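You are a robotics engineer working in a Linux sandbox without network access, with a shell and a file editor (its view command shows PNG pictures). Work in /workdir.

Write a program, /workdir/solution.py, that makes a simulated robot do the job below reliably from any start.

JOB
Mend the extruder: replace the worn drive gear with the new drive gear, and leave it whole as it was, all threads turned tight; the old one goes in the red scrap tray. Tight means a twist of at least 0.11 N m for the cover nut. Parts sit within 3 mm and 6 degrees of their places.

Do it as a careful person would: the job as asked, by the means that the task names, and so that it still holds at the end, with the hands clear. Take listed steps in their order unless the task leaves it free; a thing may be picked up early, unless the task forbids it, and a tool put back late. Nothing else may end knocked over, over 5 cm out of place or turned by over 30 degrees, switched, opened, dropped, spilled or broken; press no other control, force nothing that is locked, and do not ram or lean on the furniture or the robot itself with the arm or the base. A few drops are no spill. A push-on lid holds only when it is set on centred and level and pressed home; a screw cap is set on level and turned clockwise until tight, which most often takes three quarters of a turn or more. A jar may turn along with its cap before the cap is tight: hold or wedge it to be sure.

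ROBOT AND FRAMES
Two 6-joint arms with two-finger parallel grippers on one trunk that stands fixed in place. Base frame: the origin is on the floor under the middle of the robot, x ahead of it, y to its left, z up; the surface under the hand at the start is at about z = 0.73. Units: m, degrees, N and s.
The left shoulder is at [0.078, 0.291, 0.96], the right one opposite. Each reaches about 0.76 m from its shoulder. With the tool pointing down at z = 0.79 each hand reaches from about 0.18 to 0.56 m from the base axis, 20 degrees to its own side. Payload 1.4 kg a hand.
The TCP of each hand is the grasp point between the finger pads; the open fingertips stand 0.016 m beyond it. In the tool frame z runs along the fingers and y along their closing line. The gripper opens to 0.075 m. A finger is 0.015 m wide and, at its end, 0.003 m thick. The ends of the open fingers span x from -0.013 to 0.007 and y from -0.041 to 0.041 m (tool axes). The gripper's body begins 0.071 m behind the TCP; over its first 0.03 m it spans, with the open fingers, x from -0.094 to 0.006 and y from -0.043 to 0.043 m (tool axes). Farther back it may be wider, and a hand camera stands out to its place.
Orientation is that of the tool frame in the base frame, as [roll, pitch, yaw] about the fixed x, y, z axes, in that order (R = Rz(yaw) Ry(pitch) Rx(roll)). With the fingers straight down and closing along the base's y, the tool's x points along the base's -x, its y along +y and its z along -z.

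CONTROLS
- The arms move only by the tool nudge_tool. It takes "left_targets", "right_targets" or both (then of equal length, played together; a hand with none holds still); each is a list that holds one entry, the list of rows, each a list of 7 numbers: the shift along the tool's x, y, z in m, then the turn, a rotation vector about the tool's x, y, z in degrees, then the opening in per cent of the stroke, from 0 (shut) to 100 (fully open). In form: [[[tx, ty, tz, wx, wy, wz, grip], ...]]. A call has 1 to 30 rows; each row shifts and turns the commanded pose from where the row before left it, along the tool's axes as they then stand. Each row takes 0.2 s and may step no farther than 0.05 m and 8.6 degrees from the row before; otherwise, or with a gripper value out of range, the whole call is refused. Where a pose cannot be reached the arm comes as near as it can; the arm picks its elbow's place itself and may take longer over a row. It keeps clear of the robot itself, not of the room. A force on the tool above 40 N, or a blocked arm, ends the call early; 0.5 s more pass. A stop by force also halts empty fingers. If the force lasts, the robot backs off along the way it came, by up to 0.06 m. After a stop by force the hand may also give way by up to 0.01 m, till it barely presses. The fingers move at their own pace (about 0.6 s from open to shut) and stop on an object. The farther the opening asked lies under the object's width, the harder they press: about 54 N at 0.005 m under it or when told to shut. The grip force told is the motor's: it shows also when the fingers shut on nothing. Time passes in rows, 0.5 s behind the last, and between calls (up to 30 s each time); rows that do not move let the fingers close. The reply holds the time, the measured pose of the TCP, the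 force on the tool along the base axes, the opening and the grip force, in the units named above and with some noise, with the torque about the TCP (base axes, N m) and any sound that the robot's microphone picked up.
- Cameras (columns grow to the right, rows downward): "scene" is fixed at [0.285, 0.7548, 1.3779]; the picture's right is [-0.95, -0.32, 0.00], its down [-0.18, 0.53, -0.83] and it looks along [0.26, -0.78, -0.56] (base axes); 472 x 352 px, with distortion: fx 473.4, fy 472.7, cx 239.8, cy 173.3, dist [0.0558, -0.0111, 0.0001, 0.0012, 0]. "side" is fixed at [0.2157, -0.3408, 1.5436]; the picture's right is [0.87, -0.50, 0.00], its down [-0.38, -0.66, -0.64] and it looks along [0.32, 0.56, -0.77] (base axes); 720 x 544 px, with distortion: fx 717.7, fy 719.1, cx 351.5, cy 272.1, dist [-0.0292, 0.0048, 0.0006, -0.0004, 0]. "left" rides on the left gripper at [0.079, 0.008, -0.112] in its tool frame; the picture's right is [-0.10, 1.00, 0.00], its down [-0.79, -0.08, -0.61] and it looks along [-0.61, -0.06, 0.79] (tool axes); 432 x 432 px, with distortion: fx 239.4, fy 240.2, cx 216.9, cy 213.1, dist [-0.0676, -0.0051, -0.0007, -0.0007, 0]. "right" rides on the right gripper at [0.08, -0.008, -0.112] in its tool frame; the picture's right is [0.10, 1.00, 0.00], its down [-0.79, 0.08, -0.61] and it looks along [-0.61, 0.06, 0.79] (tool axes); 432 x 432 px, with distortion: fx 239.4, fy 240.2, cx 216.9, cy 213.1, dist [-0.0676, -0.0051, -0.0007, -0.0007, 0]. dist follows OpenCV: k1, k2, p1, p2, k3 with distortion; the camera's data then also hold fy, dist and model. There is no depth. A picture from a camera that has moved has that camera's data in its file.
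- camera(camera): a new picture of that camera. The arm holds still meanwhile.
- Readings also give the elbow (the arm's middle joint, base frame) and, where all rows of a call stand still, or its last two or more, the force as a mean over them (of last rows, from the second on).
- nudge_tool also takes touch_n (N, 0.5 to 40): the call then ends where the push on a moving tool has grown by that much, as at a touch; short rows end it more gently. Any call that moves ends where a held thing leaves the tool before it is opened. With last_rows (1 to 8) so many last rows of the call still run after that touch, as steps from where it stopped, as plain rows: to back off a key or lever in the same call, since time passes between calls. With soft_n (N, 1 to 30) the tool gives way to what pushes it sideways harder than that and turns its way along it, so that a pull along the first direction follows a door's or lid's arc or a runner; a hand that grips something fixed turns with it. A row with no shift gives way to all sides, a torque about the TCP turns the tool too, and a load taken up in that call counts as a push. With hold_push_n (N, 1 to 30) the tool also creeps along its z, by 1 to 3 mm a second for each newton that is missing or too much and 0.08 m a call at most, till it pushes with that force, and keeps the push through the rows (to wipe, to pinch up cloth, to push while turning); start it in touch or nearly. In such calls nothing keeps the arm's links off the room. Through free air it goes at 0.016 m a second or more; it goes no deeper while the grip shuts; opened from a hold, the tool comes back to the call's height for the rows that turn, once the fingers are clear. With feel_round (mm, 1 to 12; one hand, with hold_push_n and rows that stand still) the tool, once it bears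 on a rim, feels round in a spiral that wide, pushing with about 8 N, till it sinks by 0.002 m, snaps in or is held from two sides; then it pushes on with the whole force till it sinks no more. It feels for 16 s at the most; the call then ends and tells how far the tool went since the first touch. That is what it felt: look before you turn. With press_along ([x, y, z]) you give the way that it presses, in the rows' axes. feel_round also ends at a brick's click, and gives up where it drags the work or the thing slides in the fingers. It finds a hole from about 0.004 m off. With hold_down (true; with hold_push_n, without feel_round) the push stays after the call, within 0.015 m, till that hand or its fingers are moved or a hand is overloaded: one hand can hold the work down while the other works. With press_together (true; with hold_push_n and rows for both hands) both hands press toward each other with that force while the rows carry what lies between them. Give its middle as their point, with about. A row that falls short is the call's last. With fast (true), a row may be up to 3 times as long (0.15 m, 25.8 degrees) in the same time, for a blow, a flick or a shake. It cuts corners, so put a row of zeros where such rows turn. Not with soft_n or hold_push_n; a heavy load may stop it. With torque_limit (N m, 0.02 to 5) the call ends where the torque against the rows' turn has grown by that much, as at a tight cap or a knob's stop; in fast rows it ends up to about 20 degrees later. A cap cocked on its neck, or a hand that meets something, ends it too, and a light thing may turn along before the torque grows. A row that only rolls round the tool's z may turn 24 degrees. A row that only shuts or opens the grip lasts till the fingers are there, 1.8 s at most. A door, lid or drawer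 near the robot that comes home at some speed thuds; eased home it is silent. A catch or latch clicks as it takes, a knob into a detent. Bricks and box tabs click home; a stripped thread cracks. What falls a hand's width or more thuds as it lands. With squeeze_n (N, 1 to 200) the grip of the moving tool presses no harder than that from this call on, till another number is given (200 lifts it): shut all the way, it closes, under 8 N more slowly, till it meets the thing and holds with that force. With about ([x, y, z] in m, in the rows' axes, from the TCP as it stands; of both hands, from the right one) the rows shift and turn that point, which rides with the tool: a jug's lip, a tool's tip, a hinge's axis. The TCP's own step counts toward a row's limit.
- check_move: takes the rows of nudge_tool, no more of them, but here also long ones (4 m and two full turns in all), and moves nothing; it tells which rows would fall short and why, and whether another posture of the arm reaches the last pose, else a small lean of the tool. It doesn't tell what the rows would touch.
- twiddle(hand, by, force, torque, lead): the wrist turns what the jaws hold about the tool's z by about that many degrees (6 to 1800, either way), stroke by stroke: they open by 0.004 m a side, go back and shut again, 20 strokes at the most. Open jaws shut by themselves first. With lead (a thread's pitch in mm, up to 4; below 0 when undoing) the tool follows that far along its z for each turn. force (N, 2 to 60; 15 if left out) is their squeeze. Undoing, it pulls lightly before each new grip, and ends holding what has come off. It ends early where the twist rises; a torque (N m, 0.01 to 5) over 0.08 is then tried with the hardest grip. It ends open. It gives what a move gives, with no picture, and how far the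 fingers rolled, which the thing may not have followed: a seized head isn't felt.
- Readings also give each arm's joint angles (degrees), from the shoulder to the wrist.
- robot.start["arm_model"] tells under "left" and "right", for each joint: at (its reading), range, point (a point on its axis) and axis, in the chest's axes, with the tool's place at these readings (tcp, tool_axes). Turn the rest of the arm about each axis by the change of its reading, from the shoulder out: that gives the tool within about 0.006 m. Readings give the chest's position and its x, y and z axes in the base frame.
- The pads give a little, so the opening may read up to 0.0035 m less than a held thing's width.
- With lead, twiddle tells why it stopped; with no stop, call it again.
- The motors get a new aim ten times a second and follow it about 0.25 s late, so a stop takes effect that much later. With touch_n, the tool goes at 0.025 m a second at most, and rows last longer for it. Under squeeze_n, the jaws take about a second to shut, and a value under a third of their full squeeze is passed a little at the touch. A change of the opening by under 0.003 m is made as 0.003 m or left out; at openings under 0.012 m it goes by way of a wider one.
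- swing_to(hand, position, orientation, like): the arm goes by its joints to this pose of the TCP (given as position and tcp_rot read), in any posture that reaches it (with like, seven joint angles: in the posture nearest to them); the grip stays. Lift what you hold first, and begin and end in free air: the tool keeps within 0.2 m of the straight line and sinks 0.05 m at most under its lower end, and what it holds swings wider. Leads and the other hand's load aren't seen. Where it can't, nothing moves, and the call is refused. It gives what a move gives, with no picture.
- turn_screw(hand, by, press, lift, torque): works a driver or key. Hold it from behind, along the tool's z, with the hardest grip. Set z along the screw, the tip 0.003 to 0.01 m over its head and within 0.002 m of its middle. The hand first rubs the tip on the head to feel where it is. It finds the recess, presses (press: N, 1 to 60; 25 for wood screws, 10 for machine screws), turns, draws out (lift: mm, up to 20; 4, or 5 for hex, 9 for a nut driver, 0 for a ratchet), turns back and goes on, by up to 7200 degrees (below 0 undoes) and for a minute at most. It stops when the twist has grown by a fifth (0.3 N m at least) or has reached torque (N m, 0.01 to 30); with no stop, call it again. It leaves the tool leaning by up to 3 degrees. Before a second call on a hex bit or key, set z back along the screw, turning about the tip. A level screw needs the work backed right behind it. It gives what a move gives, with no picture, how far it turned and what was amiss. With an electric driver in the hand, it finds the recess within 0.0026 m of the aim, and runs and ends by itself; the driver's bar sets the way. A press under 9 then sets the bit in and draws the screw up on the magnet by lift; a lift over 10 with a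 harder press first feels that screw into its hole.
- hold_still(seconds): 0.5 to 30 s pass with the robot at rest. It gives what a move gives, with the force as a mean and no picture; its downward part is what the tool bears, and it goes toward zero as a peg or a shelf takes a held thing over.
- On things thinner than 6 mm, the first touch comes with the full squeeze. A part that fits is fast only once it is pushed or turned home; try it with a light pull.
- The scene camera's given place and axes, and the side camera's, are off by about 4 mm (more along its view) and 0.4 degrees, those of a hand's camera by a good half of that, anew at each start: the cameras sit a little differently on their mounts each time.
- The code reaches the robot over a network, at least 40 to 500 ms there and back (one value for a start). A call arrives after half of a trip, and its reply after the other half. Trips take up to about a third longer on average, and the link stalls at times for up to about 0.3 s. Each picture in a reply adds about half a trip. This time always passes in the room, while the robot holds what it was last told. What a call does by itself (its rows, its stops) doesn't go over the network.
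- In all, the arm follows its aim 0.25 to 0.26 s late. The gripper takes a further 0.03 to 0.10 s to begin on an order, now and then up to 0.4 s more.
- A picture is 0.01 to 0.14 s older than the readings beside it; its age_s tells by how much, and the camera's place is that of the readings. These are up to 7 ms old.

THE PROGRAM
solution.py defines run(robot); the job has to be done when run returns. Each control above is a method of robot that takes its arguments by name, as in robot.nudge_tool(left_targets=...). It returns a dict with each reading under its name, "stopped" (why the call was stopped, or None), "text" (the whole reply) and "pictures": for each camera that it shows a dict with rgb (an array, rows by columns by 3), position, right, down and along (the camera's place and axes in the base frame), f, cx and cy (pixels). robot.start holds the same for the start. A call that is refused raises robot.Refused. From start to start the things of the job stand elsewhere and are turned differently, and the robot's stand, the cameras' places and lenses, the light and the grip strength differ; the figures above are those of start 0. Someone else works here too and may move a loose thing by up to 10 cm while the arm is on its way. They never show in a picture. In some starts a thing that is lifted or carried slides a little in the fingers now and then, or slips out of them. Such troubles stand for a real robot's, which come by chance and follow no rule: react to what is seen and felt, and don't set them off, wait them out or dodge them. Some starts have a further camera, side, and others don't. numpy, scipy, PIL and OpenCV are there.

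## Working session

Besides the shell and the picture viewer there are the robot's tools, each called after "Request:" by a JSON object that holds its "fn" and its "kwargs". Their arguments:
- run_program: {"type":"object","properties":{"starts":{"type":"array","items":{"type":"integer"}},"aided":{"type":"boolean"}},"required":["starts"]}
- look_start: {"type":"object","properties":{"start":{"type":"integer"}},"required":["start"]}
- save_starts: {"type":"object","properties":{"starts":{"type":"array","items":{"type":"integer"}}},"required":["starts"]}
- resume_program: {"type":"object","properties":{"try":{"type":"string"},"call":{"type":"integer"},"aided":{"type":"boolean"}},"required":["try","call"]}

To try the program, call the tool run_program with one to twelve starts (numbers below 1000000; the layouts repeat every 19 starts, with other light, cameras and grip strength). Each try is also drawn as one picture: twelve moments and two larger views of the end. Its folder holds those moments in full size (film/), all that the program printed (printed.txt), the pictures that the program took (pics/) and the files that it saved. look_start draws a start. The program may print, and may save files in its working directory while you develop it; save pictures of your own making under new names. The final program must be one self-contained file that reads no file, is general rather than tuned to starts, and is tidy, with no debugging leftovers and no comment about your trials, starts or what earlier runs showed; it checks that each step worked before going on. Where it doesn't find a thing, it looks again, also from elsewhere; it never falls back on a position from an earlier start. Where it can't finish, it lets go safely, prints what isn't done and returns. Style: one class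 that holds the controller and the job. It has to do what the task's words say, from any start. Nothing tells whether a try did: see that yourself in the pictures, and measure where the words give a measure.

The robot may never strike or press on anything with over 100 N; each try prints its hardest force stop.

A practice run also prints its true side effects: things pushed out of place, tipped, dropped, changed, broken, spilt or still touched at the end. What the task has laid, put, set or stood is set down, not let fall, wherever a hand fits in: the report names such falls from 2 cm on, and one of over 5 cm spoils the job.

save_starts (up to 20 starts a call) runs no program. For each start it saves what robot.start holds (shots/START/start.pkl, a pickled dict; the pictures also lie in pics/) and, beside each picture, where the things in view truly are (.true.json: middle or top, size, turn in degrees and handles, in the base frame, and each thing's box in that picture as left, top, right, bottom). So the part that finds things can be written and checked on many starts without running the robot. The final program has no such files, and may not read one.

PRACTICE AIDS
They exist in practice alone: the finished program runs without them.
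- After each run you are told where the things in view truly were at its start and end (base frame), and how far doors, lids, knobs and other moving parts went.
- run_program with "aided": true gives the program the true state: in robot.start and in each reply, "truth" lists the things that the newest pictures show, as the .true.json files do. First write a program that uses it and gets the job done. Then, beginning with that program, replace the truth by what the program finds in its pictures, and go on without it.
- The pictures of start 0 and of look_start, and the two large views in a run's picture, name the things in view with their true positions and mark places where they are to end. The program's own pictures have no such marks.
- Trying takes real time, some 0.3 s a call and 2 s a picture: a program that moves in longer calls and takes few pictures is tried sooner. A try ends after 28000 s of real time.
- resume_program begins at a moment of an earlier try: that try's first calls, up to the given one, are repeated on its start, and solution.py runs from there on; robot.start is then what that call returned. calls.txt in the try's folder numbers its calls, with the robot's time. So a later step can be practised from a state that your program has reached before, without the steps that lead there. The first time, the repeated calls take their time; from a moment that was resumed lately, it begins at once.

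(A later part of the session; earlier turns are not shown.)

```bash
cd /workdir; ls; wc -l mender.py; cat mender.py | head -520
```

```text
__pycache__
core.py
dev.py
devj.py
kin.py
mender.py
mont.py
off.py
pics
runs
shots
show.py
solution.py
start0
t1.py
t10.py
t11.py
t12.py
t13.py
t2.py
t3.py
t4.py
t5.py
t6.py
t7.py
t8.py
t9.py
vis.py
1030 mender.py
"""Replaces the extruder's worn drive gear, with the left arm and the camera on its hand.

Poses are 4 x 4 matrices, lengths millimetres. The extruder's own frame lies on the motor shaft, at the
cover's underside, with y along the cover. A part's own frame lies in the middle of its underside.
"""
from types import SimpleNamespace

import cv2
import numpy as np
from scipy.optimize import least_squares
from scipy.spatial import ConvexHull
from scipy.spatial.transform import Rotation


def frame(rotation=np.eye(3), place=(0, 0, 0)):
    pose = np.eye(4)
    pose[:3, :3], pose[:3, 3] = rotation, place
    return pose


def shift(x, y, z):
    return frame(place=(x, y, z))


def up(z):
    return shift(0, 0, z)


def turn(vector):
    return Rotation.from_rotvec(vector).as_matrix()


def unturn(rotation):
    return Rotation.from_matrix(rotation).as_rotvec()


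def spin(degrees, axis=2):
    return frame(turn(np.eye(3)[axis] * np.radians(degrees)))


def inv(pose):
    return frame(pose[:3, :3].T, -pose[:3, :3].T @ pose[:3, 3])


def carry(pose, points):
    return np.asarray(points) @ pose[:3, :3].T + pose[:3, 3]


def square(matrix):
    """The rotation nearest to a rounded one."""
    u, _, v = np.linalg.svd(matrix)
    return u @ v


def bump(pose, step):
    return pose @ frame(turn(step[3:]), step[:3])


def gap(a, b):
    """The shift and the rotation vector that lead from pose b to pose a."""
    return np.r_[a[:3, 3] - b[:3, 3], unturn(a[:3, :3] @ b[:3, :3].T)]


def blend(a, b, count):
    step = gap(b, a)
    return [frame(turn(step[3:] * t) @ a[:3, :3], a[:3, 3] + step[:3] * t) for t in np.linspace(0, 1, count + 1)[1:]]


def yaw_of(pose):
    """The heading of a part, or of the hand: the y axis of either is level."""
    return np.degrees(np.arctan2(-pose[0, 1], pose[1, 1]))


def tilt_of(pose):
    return np.degrees(np.arccos(np.clip(pose[2, 2], -1, 1)))


def level(pose):
    return frame(place=pose[:3, 3]) @ spin(yaw_of(pose))


def hand(yaw, lean=20):
    """The tool over a grasp point, leaning back. At 20 degrees the fingers' wedge points straight down."""
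    return spin(yaw) @ shift(-3.5, 0, 0) @ spin(-lean, 1) @ frame(np.diag([-1.0, 1, -1]))


def box(middle, size):
    return 'box', np.array(middle, float), np.array(size) / 2


def drum(x, y, foot, top, radius, kind='drum'):
    return kind, np.array([x, y, (foot + top) / 2]), np.array([radius, radius, (top - foot) / 2])


# The extruder and what it stands on.
BODY = [box((0, 0, -20), (46.8, 88.5, 6)), drum(0, 0, -17, 21, 2.5)] + [
    shape for y in (-35, 35) for shape in (drum(0, y, -17, 0, 6.95), drum(0, y, 0, 13.6, 2.5))]
FILAMENT_PATH = [drum(0, -16.5, -11, -5.1, 6.7)] + [
    shape for k in (-1, 1) for shape in (box((k * 19.9, -13.6, -10), (8, 10, 14)), box((k * 28.3, -13.6, -9), (8.8, 5.4, 5.4)))]
GEAR = [drum(0, 0, 0, 16, 7.5), drum(0, 0, 15.99, 16, 2.8)]
COVER = [box((0, 0, 4), (44, 90, 8))]
NUT = [drum(0, 0, 0, 14, 11.5, 'ribbed')]
WHEEL = [drum(0, 0, 0, 13, 15, 'ribbed')]
BULK = box((0, 0, -17), (68, 92, 88))
BOARD = box((10, 0, -65.5), (240, 560, 9))
BOARD_Z, TABLE_Z, TRAVEL_Z = -61, -70, 72
TABLE_IN_BASE = 730
THREAD_LENGTH, THREAD_TURN, TIGHT = 4.5, 2100, 0.3

# Hue from, hue to, least saturation.
COLOURS = {'blue': (200, 245, 0.45), 'orange': (14, 40, 0.7), 'brass': (38, 66, 0.5), 'red': (-16, 11, 0.55)}

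# The arm and its hand.
JOINTS = [0, 1, 3, 4, 5, 6]
DITHER = np.radians([0.42, 1.0, -1.0, 0.85, 0.5, 0.7])
STIFFNESS = np.array([75, 75, 75, 14, 10, 10]) * 1e3
FINGER_EDGES = [[(7, 2.44, 15), (7, 7.42, -12.84), (7, 22.94, -50)],
                [(-4.45, 0.09, 14), (-16.72, 0.05, 0), (-40.6, 1.76, -26)],
                [(7, 1, 13.9), (7, 2.2, 13.9)]]
FINGER_SECTIONS = [[(7, 0, 15), (7, 2.6, 15), (-3, 0, 16), (-3, 2.6, 16)],
                   [(7, 0, -13), (7, 7.5, -13), (-29, 0, -13), (-29, 7.5, -13)],
                   [(7, 0, -62), (7, 27, -56), (-75, 0, -62), (-75, 24, -62)]]
PALM = box((-44, 0, -110), (102, 130, 102))
CAMERA = box((80, 8, -118), (44, 44, 44))


class ExtruderRepair:
    """Moves the soft arm by what the hand camera sees. A lost part raises LookupError, a dead end RuntimeError."""

    def __init__(self, robot):
        self.robot = robot
        self.last = start = robot.start
        chest = frame(square(np.array(start['chest axes']).T), np.array(start['chest position']) * 1e3)
        model = start['arm_model']['left']
        axes = np.array(model['axis'])[JOINTS] @ chest[:3, :3].T
        self.arm = SimpleNamespace(
            zero=np.radians(model['at'])[JOINTS], limits=np.radians(model['range'])[JOINTS].T,
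            points=carry(chest, np.array(model['point'])[JOINTS] * 1e3), axes=axes / np.linalg.norm(axes, axis=1)[:, None],
            tool=chest @ frame(square(np.array(model['tool_axes']).T), np.array(model['tcp']) * 1e3))
        self.aim = {side: self.read(side) for side in ('left', 'right')}
        self.opening = 75.0
        self.offsets = np.zeros(6)  # true joint angles less the read ones
        self.sag = np.zeros(6)  # read joint angles less the commanded ones
        self.given_mount = inv(self.read()) @ self.camera_pose(start['pictures']['left'])
        self.mount = self.find_mount(start['pictures']['left'])
        self.extruder = self.tray = self.holding = None
        self.path_shapes = []

        def part(name, shapes, colour, hold, seat, entry, yaws=(), place='seat'):
            """hold: the TCP over its underside. entry: where it meets its pin. yaws: the hand's at its seat."""
            return SimpleNamespace(name=name, shapes=shapes, colour=colour, hold=hold, seat=seat, entry=entry, yaws=yaws,
                                   place=place, width=2 * shapes[0][2][0], pose=None, held=None, trust=0, offsets=None,
                                   spot=None)

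        self.wheel = part('feed wheel', WHEEL, 'blue', 19.5, up(12), 21.5, (-55, 55, -125, 125))
        self.nuts = [part(f'cover nut {k + 1}', NUT, None, 20, shift(0, y, 8), 14.5) for k, y in enumerate((35, -35))]
        self.cover = part('cover', COVER, 'orange', 18.7, up(0), 21.5, (-90, 90))
        self.worn = part('worn gear', GEAR, None, 25.5, up(-17), 21.5, (-90, 90))
        self.gear = part('new gear', GEAR, 'brass', 25.5, up(-17), 21.5, (-90, 90), 'loose')
        self.parts = [self.gear, self.worn, self.cover, *self.nuts, self.wheel]
        self.steps = ([('survey', None)] + [('take_off', p) for p in (self.wheel, *self.nuts, self.cover)]
                      + [('scrap', self.worn)] + [('put_on', p) for p in (self.gear, self.cover, *self.nuts, self.wheel)])

    # ------------------------------------------------------------------ kinematics

    def read(self, side='left'):
        rotation = Rotation.from_euler('xyz', self.last[side + '_tcp_rot'], degrees=True).as_matrix()
        return frame(rotation, np.array(self.last[side + '_position']) * 1e3)

    def forward(self, angles):
        """The tool's pose and Jacobian."""
        pose, points, axes = np.eye(4), [], []
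        for point, axis, rotation in zip(self.arm.points, self.arm.axes, turn(self.arm.axes * (angles - self.arm.zero)[:, None])):
            points.append(carry(pose, point))
            axes.append(pose[:3, :3] @ axis)
            pose = pose @ frame(rotation, point - rotation @ point)
        pose = pose @ self.arm.tool
        return pose, np.vstack([np.cross(axes, pose[:3, 3] - points).T, np.transpose(axes)])

    def fk(self, angles):
        return self.forward(angles)[0]

    def ik(self, pose):
        way = pose[:2, 3] - self.arm.points[0, :2]
        angles = np.radians([self.heading(way) * -1, 40, 70, 50, 90, 0])
        scale = np.array([1e-3] * 3 + [1] * 3)
        for _ in range(40):
            now, jacobian = self.forward(angles)
            error, jacobian = gap(pose, now) * scale, jacobian * scale[:, None]
            if np.abs(error).max() < 1e-6:
                break
            step = np.linalg.solve(jacobian.T @ jacobian + 1e-5 * np.eye(6), jacobian.T @ error)
            angles = angles + step * min(1, 0.4 / np.abs(step).max())
        return angles

    @staticmethod
    def heading(way):
        return np.degrees(np.arctan2(way[1], way[0]))

    def reaches(self, pose, spare=22):
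        """Whether the arm gets there, with the elbow bent by spare degrees at least."""
        angles = self.ik(pose)
        low, high = self.arm.limits - self.offsets * -1 + np.radians([[4], [-4]])
        return (np.abs(gap(pose, self.fk(angles))).max() < 0.01 and angles[2] > np.radians(spare)
                and (angles > low).all() and (angles < high).all())

    def tool(self):
        """Where the tool truly is."""
        return self.fk(self.ik(self.read()) + self.offsets)

    # ------------------------------------------------------------------ moving

    def order(self, pose, push=0.0, dither=0.0):
        """The command that brings the tool to pose and has it push straight down there with so many newtons."""
        angles = self.ik(pose)
        yielding = -push * self.forward(angles)[1][2] / STIFFNESS
        return self.fk(angles - self.offsets - self.sag + yielding + DITHER * dither)

    def send(self, commands, side='left', **options):
        """Plays commanded poses, a row each; a number is a row that sets the opening. False where it was stopped."""
        for first in range(0, len(commands), 30):
            rows, aim = [], self.aim[side]
            for command in commands[first:first + 30]:
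                if np.isscalar(command):
                    self.opening, command = float(np.clip(command, 0, 75)), aim
                step = inv(aim) @ command
                slide, twist = step[:3, 3].round(1), np.degrees(unturn(step[:3, :3])).round(2)
                aim = aim @ frame(turn(np.radians(twist)), slide)
                rows.append([*map(float, (slide / 1e3).round(4)), *map(float, twist), self.opening / 0.75])
            fast = any(np.linalg.norm(row[:3]) > 0.0499 or np.linalg.norm(row[3:6]) > 8.55 for row in rows)
            self.last = self.robot.nudge_tool(**{side + '_targets': [rows]}, **options, **({'fast': True} if fast else {}))
            stopped = self.last['stopped'] or 'out of reach' in self.last['text']
            self.aim[side] = self.read(side) if stopped else aim
            if self.holding and ('left the tool' in self.last['text'] or not self.grips(self.holding)):
                self.holding.place, name, self.holding = 'lost', self.holding.name, None
                raise LookupError(f'the {name} left the fingers')
            if stopped:
                return False
        return True

    def grips(self, part):
        return -4 < self.last['left_width'] * 1e3 - part.width < 2

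    def line(self, a, b, step=25.0):
        """Poses from a to b, step apart."""
        way = gap(b, a)
        return blend(a, b, int(np.ceil(max(np.linalg.norm(way[:3]) / step, np.degrees(np.linalg.norm(way[3:])) / 7.5, 1))))

    def shaken(self, pose, push=0.0, rows=10, size=1.0):
        """A fading dither about the pose, which leaves no joint stuck to one side."""
        return [self.order(pose, push, size * (1 - k / rows) * (-1) ** k) for k in range(rows + 1)]

    def settle(self, pose, before=()):
        """Goes to a pose in free air, and learns how the joints sag there."""
        commands = list(before) or self.line(self.aim['left'], self.order(pose), 12)
        if self.send(commands + self.shaken(pose)):
            self.sag += 0.7 * (self.ik(self.read()) - self.ik(self.aim['left']) - self.sag)

    def glide(self, pose, step=2.0, push=0.0):
        """Creeps along a straight line, under dither so that the tool gives way to what guides it."""
        path = self.line(self.tool(), pose, step)
        commands = [self.order(p, push * (k + 1) / len(path), 0.7 * (-1) ** (len(path) - k)) for k, p in enumerate(path)]
        self.send(commands + self.shaken(pose, push, 6, 0.7))

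    def travel(self, pose, opening=None):
        """Rises over everything, crosses, comes down on pose and settles."""
        start = self.tool()
        height = self.extruder[2, 3] + TRAVEL_Z
        a, b = (up(max(height - p[2, 3], 0)) @ p for p in (start, pose))
        first, final = self.ik(a), self.ik(b)
        count = int(np.ceil(max(np.linalg.norm(gap(a, b)[:3]) / 35, np.degrees(np.abs(final - first)).max() / 12, 1)))
        across = [frame(self.fk(first + (final - first) * t)[:3, :3], a[:3, 3] + (b - a)[:3, 3] * t)
                  for t in np.linspace(0, 1, count + 1)[1:]]
        commands = [self.order(p) for p in self.line(start, a, 18) + [a] + across + [b]]
        commands += [] if opening is None else [opening]
        self.settle(pose, commands + [self.order(p) for p in self.line(b, pose, 15)])

    def park_right_arm(self):
        rest = shift(270, -360, 960) @ hand(0, 0)
        self.send(self.line(self.aim['right'], rest, 40), 'right')

    # ------------------------------------------------------------------ outlines in pictures

    @staticmethod
    def camera_pose(picture):
        return frame(square(np.array([picture['right'], picture['down'], picture['along']]).T), np.array(picture['position']) * 1e3)

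    @staticmethod
    def project(picture, points):
        k1, k2, p1, p2, k3 = picture.get('dist', np.zeros(5))
        depth = np.maximum(points[..., 2], 0.1)
        x, y = points[..., 0] / depth, points[..., 1] / depth
        r = np.minimum(x * x + y * y, 2.5)
        d = 1 + r * (k1 + r * (k2 + r * k3))
        return np.stack([picture['f'] * (x * d + 2 * p1 * x * y + p2 * (r + 2 * x * x)) + picture['cx'],
                         picture.get('fy', picture['f']) * (y * d + p1 * (r + 2 * y * y) + 2 * p2 * x * y) + picture['cy']], -1)

    @staticmethod
    def rays(picture, pixels):
        lens = np.array([[picture['f'], 0, picture['cx']], [0, picture.get('fy', picture['f']), picture['cy']], [0, 0, 1]])
        flat = cv2.undistortPoints(np.asarray(pixels, float).reshape(-1, 1, 2), lens, np.array(picture.get('dist', np.zeros(5)), float))
        return np.c_[flat.reshape(-1, 2), np.ones(len(flat))]

    def on_plane(self, picture, pixels, height):
        """Where the pixels' rays meet a level plane."""
        eye = picture['eye']
        rays = self.rays(picture, pixels) @ eye[:3, :3].T
        return eye[:3, 3] + rays * ((height - eye[2, 3]) / np.minimum(rays[:, 2], -0.05))[:, None]

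    @staticmethod
    def outline(shape, eye, step):
        """Points on the edges that a shape shows to the eye, and the edges' directions there."""
        kind, middle, half = shape
        if kind == 'edge':
            way = half - middle
            count = max(3, int(np.linalg.norm(way) / step))
            return middle + way * np.linspace(0.08, 0.92, count)[:, None], np.tile(way / np.linalg.norm(way), (count, 1))
        eye, points, ways = eye - middle, [], []

        def straight(base, axis, trim):
            along = np.linspace(-1, 1, max(2, int(2 * half[axis] / step))) * max(half[axis] - trim, half[axis] * 0.3)
            points.append(base + np.outer(along, np.eye(3)[axis]))
            ways.append(np.tile(np.eye(3)[axis], (len(along), 1)))

        if kind == 'box':
            for a in range(3):
                for signs in ((1, 1), (1, -1), (-1, 1), (-1, -1)):
                    corner = np.insert(np.array(signs, float), a, 0)
                    if (eye * corner > half).any():
                        straight(corner * half, a, 1.8)
        else:
            count = 72 if kind == 'ribbed' else max(12, int(2 * np.pi * half[0] / step))
            angle = (np.arange(count) + 0.5) * 2 * np.pi / count
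            out = np.c_[np.cos(angle), np.sin(angle), 0 * angle]
            depth = 0.052 * half[0] * (kind == 'ribbed')
            radius = half[0] - depth * (1.45 - np.cos(12 * angle))
            along = np.cross([0, 0, 1], out) * radius[:, None] - out * (8 * depth * np.sin(12 * angle))[:, None]
            for k in (-1, 1):
                seen = (out @ eye > half[0] + 0.3 * np.hypot(*eye[:2]) * (depth > 0)) | (eye[2] * k > half[2])
                points.append((out * radius[:, None] + [0, 0, k * half[2]])[seen])
                ways.append((along / np.linalg.norm(along, axis=1)[:, None])[seen])
                side = np.arctan2(eye[1], eye[0]) + k * np.arccos(min(1, half[0] / np.hypot(*eye[:2])))
                out_side = np.array([np.cos(side), np.sin(side), 0])
                straight(out_side * (out @ out_side * radius).max() if depth else out_side * half[0], 2, 1)
        return np.vstack(points) + middle, np.vstack(ways)

    @staticmethod
    def hides(shape, eye, points, grow):
        """Which points lie behind a shape, seen from the eye."""
        kind, middle, half = shape
        if kind == 'edge':
            return np.zeros(len(points), bool)
        ways = np.where(np.abs(points - eye) < 1e-9, 1e-9, points - eye)
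        if kind == 'hull':
            slope = ways @ middle.T
            cross = (grow - middle @ eye - half) / np.where(np.abs(slope) < 1e-9, 1e-9, slope)
            enter, leave = np.where(slope < 0, cross, -9).max(1), np.where(slope >= 0, cross, 9).min(1)
        else:
            eye, half = eye - middle, half + grow
            near, far = np.sort([(-half - eye) / ways, (half - eye) / ways], axis=0)
            enter, leave = near.max(1), far.min(1)
            if kind != 'box':
                a, b = (ways[:, :2] ** 2).sum(1), ways[:, :2] @ eye[:2]
                root = b * b - a * (eye[:2] @ eye[:2] - half[0] ** 2)
                enter = np.maximum((-b - np.sqrt(np.abs(root))) / a, near[:, 2])
                leave = np.where(root > 0, np.minimum((-b + np.sqrt(np.abs(root))) / a, far[:, 2]), -1)
        return (enter < leave) & (leave > 0) & (enter < 0.999 - 2.5 * grow / np.linalg.norm(ways, axis=1))

    @staticmethod
    def finger_corners(width):
        return [(np.array(a + b) + [0, width / 2, 0]) * [1, k, 1] for k in (-1, 1) for a, b in zip(FINGER_SECTIONS, FINGER_SECTIONS[1:])]

    def hidden(self, things, points, grow=1.0):
        """Which points lie behind any of the things: pairs of a pose and shapes, all in the camera's frame."""
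        behind = np.zeros(len(points), bool)
        for pose, shapes in things:
            for shape in shapes:
                behind |= self.hides(shape, inv(pose)[:3, 3], carry(inv(pose), points), grow)
        return behind

    def visible_edges(self, pose, shapes, things, step):
        eye = inv(pose)[:3, 3]
        outlines = [self.outline(shape, eye, step) for shape in shapes]
        points, ways = (np.vstack(x) for x in zip(*outlines))
        owner = np.repeat(np.arange(len(shapes)), [len(o[0]) for o in outlines])
        seen = ~self.hidden(things, carry(pose, points))
        for k, shape in enumerate(shapes):
            seen &= ~(self.hides(shape, eye, points, 0.5) & (owner != k))
        return points[seen], ways[seen]

    def edges_in_picture(self, picture, pose, points, ways):
        """The points' pixels, the unit normals of their edges, and which of them lie in the picture."""
        points = carry(pose, points)
        pixels = self.project(picture, points)
        along = self.project(picture, points + ways @ pose[:3, :3].T * 0.1) - pixels
        normals = along[:, ::-1] * [1, -1] / (np.linalg.norm(along, axis=1)[:, None] + 1e-12)
        inside = (pixels > 3).all(1) & (pixels < np.array(picture['rgb'].shape[1::-1]) - 4).all(1)
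        return pixels, normals, inside & (points[:, 2] > 20) & ((points[:, :2] ** 2).sum(1) < 2.4 * points[:, 2] ** 2)

    @staticmethod
    def nearest_edges(picture, pixels, normals, reach):
        """The picture's edge across each pixel and its weight. Its exact place is found in linear light."""
        steps = np.arange(-reach - 1.5, reach + 1.51, 0.5)
        image, profile = picture['rgb'].astype(np.float32), 0
        for aside in (-1, 0, 1):
            grid = (pixels[:, None] + normals[:, None] * steps[:, None] + normals[:, None, ::-1] * [-aside, aside]).astype(np.float32)
            profile = profile + cv2.remap(image, grid[..., 0], grid[..., 1], cv2.INTER_CUBIC, borderMode=cv2.BORDER_REPLICATE) / 3
        steps, rows = steps[2:-2], np.arange(len(pixels))
        slope = np.linalg.norm(profile[:, 4:] - profile[:, :-4], axis=2)
        peak = (slope[:, 1:-1] >= slope[:, :-2]) & (slope[:, 1:-1] > slope[:, 2:])
        score = peak * np.minimum(slope[:, 1:-1], 60) * np.exp(-(steps[1:-1] / reach) ** 2)
        best = score.argmax(1) + 1
        weight = np.minimum(slope[rows, best], 60) / 60 * (peak.any(1) & (slope[rows, best] > 10))
        slope = np.linalg.norm(profile[:, 4:] ** 2 - profile[:, :-4] ** 2, axis=2)
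        best = np.clip(best + np.argmax([slope[rows, best + k] for k in (-1, 0, 1)], 0) - 1, 1, len(steps) - 2)
        a, b, c = (slope[rows, best + k] for k in (-1, 0, 1))
        across = steps[best] + np.clip(0.25 * (a - c) / np.minimum(a - 2 * b + c, -1e-6), -0.4, 0.4)
        return pixels + normals * across[:, None], weight

    def slide_to_match(self, picture, pose, shapes, things, reach):
        """Shifts a pose across the view by up to reach pixels, to where its outline meets most edges."""
        if 'edges' not in picture:
            image = cv2.GaussianBlur(picture['rgb'].astype(np.float32), (0, 0), 0.8)
            dx, dy = cv2.Sobel(image, cv2.CV_32F, 1, 0) / 4, cv2.Sobel(image, cv2.CV_32F, 0, 1) / 4
            slopes = [np.linalg.norm(dx * np.cos(a) + dy * np.sin(a), axis=2) for a in np.arange(8) * np.pi / 8]
            picture['edges'] = [cv2.GaussianBlur(np.clip(slopes[k] - slopes[k - 4], 0, 40), (0, 0), 1.0) for k in range(8)]
        points, ways = self.visible_edges(pose, shapes, things, 2)
        pixels, normals, inside = self.edges_in_picture(picture, pose, points, ways)
        if not inside.any():
            return pose
        maps = [np.pad(edges, reach, constant_values=8) for edges in picture['edges']]
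        kinds = np.round(np.arctan2(normals[inside, 1], normals[inside, 0]) * 8 / np.pi).astype(int) % 8
        score = sum(maps[k][y:y + 2 * reach + 1, x:x + 2 * reach + 1] for (x, y), k in zip(pixels[inside].round().astype(int), kinds))
        best = np.array(np.unravel_index(score.argmax(), score.shape))[::-1] - reach
        middle = carry(pose, points[inside]).mean(0)
        ray = self.rays(picture, self.project(picture, middle) + best)[0]
        return frame(place=ray * np.linalg.norm(middle) / np.linalg.norm(ray) - middle) @ pose

    def fit(self, picture, pose, shapes, things, freedom, expected=None, reaches=(4, 3, 2, 2, 2), step=1.5):
        """Fits a pose in the camera's frame to the picture's edges. Returns it, and the share of its outline that fits.

        freedom is how far it is likely to lie from the expected pose: mm along its axes, then degrees about them.
        """
        expected = pose if expected is None else expected
        offset = inv(expected) @ pose
        state = np.r_[offset[:3, 3], unturn(offset[:3, :3])]
        stiffness = 1 / np.r_[freedom[:3], np.radians(freedom[3:])] ** 2
        for reach in reaches:
            points, ways = self.visible_edges(pose, shapes, things, step)
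            if len(points) < 6:
                return pose, 0.0
            pixels, normals, inside = self.edges_in_picture(picture, pose, points, ways)
            found, weight = self.nearest_edges(picture, pixels, normals, reach)
            weight, scale = weight * inside, max(0.5, reach * 0.3)

            def misses(x):
                return ((self.project(picture, carry(bump(expected, x), points)) - found) * normals).sum(1)

            for _ in range(3):
                miss = misses(state)
                jacobian = np.array([misses(state + d) - miss for d in np.eye(6) * 1e-5]).T * 1e5
                robust = weight / (1 + (miss / scale) ** 2) ** 2 / scale ** 2
                state = state - np.linalg.solve(jacobian.T @ (jacobian * robust[:, None]) + np.diag(stiffness),
                                                jacobian.T @ (robust * miss) + stiffness * state)
            pose = bump(expected, state)
        return pose, ((np.abs(misses(state)) < 0.8) & (weight > 0)).sum() / max(inside.sum(), 20)

    def fit_part(self, picture, pose, part, things, freedom, expected=None):
        """Like fit; a ribbed part is tried with its ribs turned in several ways."""
        expected = pose if expected is None else expected
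        best = self.fit(picture, pose, part.shapes, things, freedom, expected, (3, 2, 2, 2), 1.0)
        if part.shapes[0][0] == 'ribbed':
            for phase in (7.5, 15, -7.5):
                other = self.fit(picture, pose @ spin(phase), part.shapes, things, freedom, expected, (3, 2, 2, 2), 1.0)
                best = max(best, other, key=lambda result: result[1])
        return best

    def find_mount(self, picture):
        """Where the camera truly sits on the hand, from the outline of the fingers."""
        width = self.last['left_width'] * 1e3
        lines = [(np.array(corners) + [0, width / 2, 0]) * [1, k, 1] for k in (-1, 1) for corners in FINGER_EDGES]
        shapes = [('edge', a, b) for corners in lines for a, b in zip(corners, corners[1:])]
        starts = [self.slide_to_match(picture, up(z) @ inv(self.given_mount), shapes, [], 12) for z in (-4, 0, 4)]
        fits = [self.fit(picture, pose, shapes, [], (10, 10, 10, 0.12, 0.12, 0.12), None, (5, 3, 2, 2), 2) for pose in starts]
        return inv(max(fits, key=lambda result: result[1])[0])

    def snap(self, picture=None):
        """A picture of the hand camera, with its true pose (eye) and what of the hand and its load is in the way."""
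        picture = picture or self.robot.camera(camera='left')['pictures']['left']
        picture['joints'] = self.ik(self.camera_pose(picture) @ inv(self.given_mount))
        picture['eye'] = self.fk(picture['joints'] + self.offsets) @ self.mount
        hulls = [ConvexHull(corners).equations for corners in self.finger_corners(self.last['left_width'] * 1e3)]
        picture['hand'] = [(inv(self.mount), [('hull', h[:, :3], h[:, 3]) for h in hulls] + [PALM])]
        picture['load'] = []
        if self.holding:
            self.follow_load(picture, self.holding)
            picture['load'] = [(inv(self.mount) @ self.holding.held, self.holding.shapes[:1])]
        return picture

    def follow_load(self, picture, part):
        """Refines where the part sits in the fingers. Along the view one picture tells little, so that is averaged."""
        old = inv(self.mount) @ part.held
        freedom = (3, 1, 3, 2, 3, 1 if part is self.cover else 20)
        new, quality = self.fit_part(picture, old, part, picture['hand'], freedom)
        if quality < 0.55:
            moved = self.slide_to_match(picture, old, part.shapes, picture['hand'], 16)
            new, quality = max((new, quality), self.fit_part(picture, moved, part, picture['hand'], (6, 1.5, 6, 3, 10, freedom[5]), old),
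                               key=lambda result: result[1])
        part.quality = quality
        if quality < 0.4:
            return
        middle = part.shapes[0][1]
        ray = carry(old, middle) / np.linalg.norm(carry(old, middle))
        step = carry(new, middle) - carry(old, middle)
        if np.linalg.norm(step - ray * (ray @ step)) > 0.8:
            part.trust = 0
        part.trust += 1
        part.held = self.mount @ frame(place=-ray * (ray @ step) * (1 - 1 / part.trust)) @ new

    # ------------------------------------------------------------------ finding things
```

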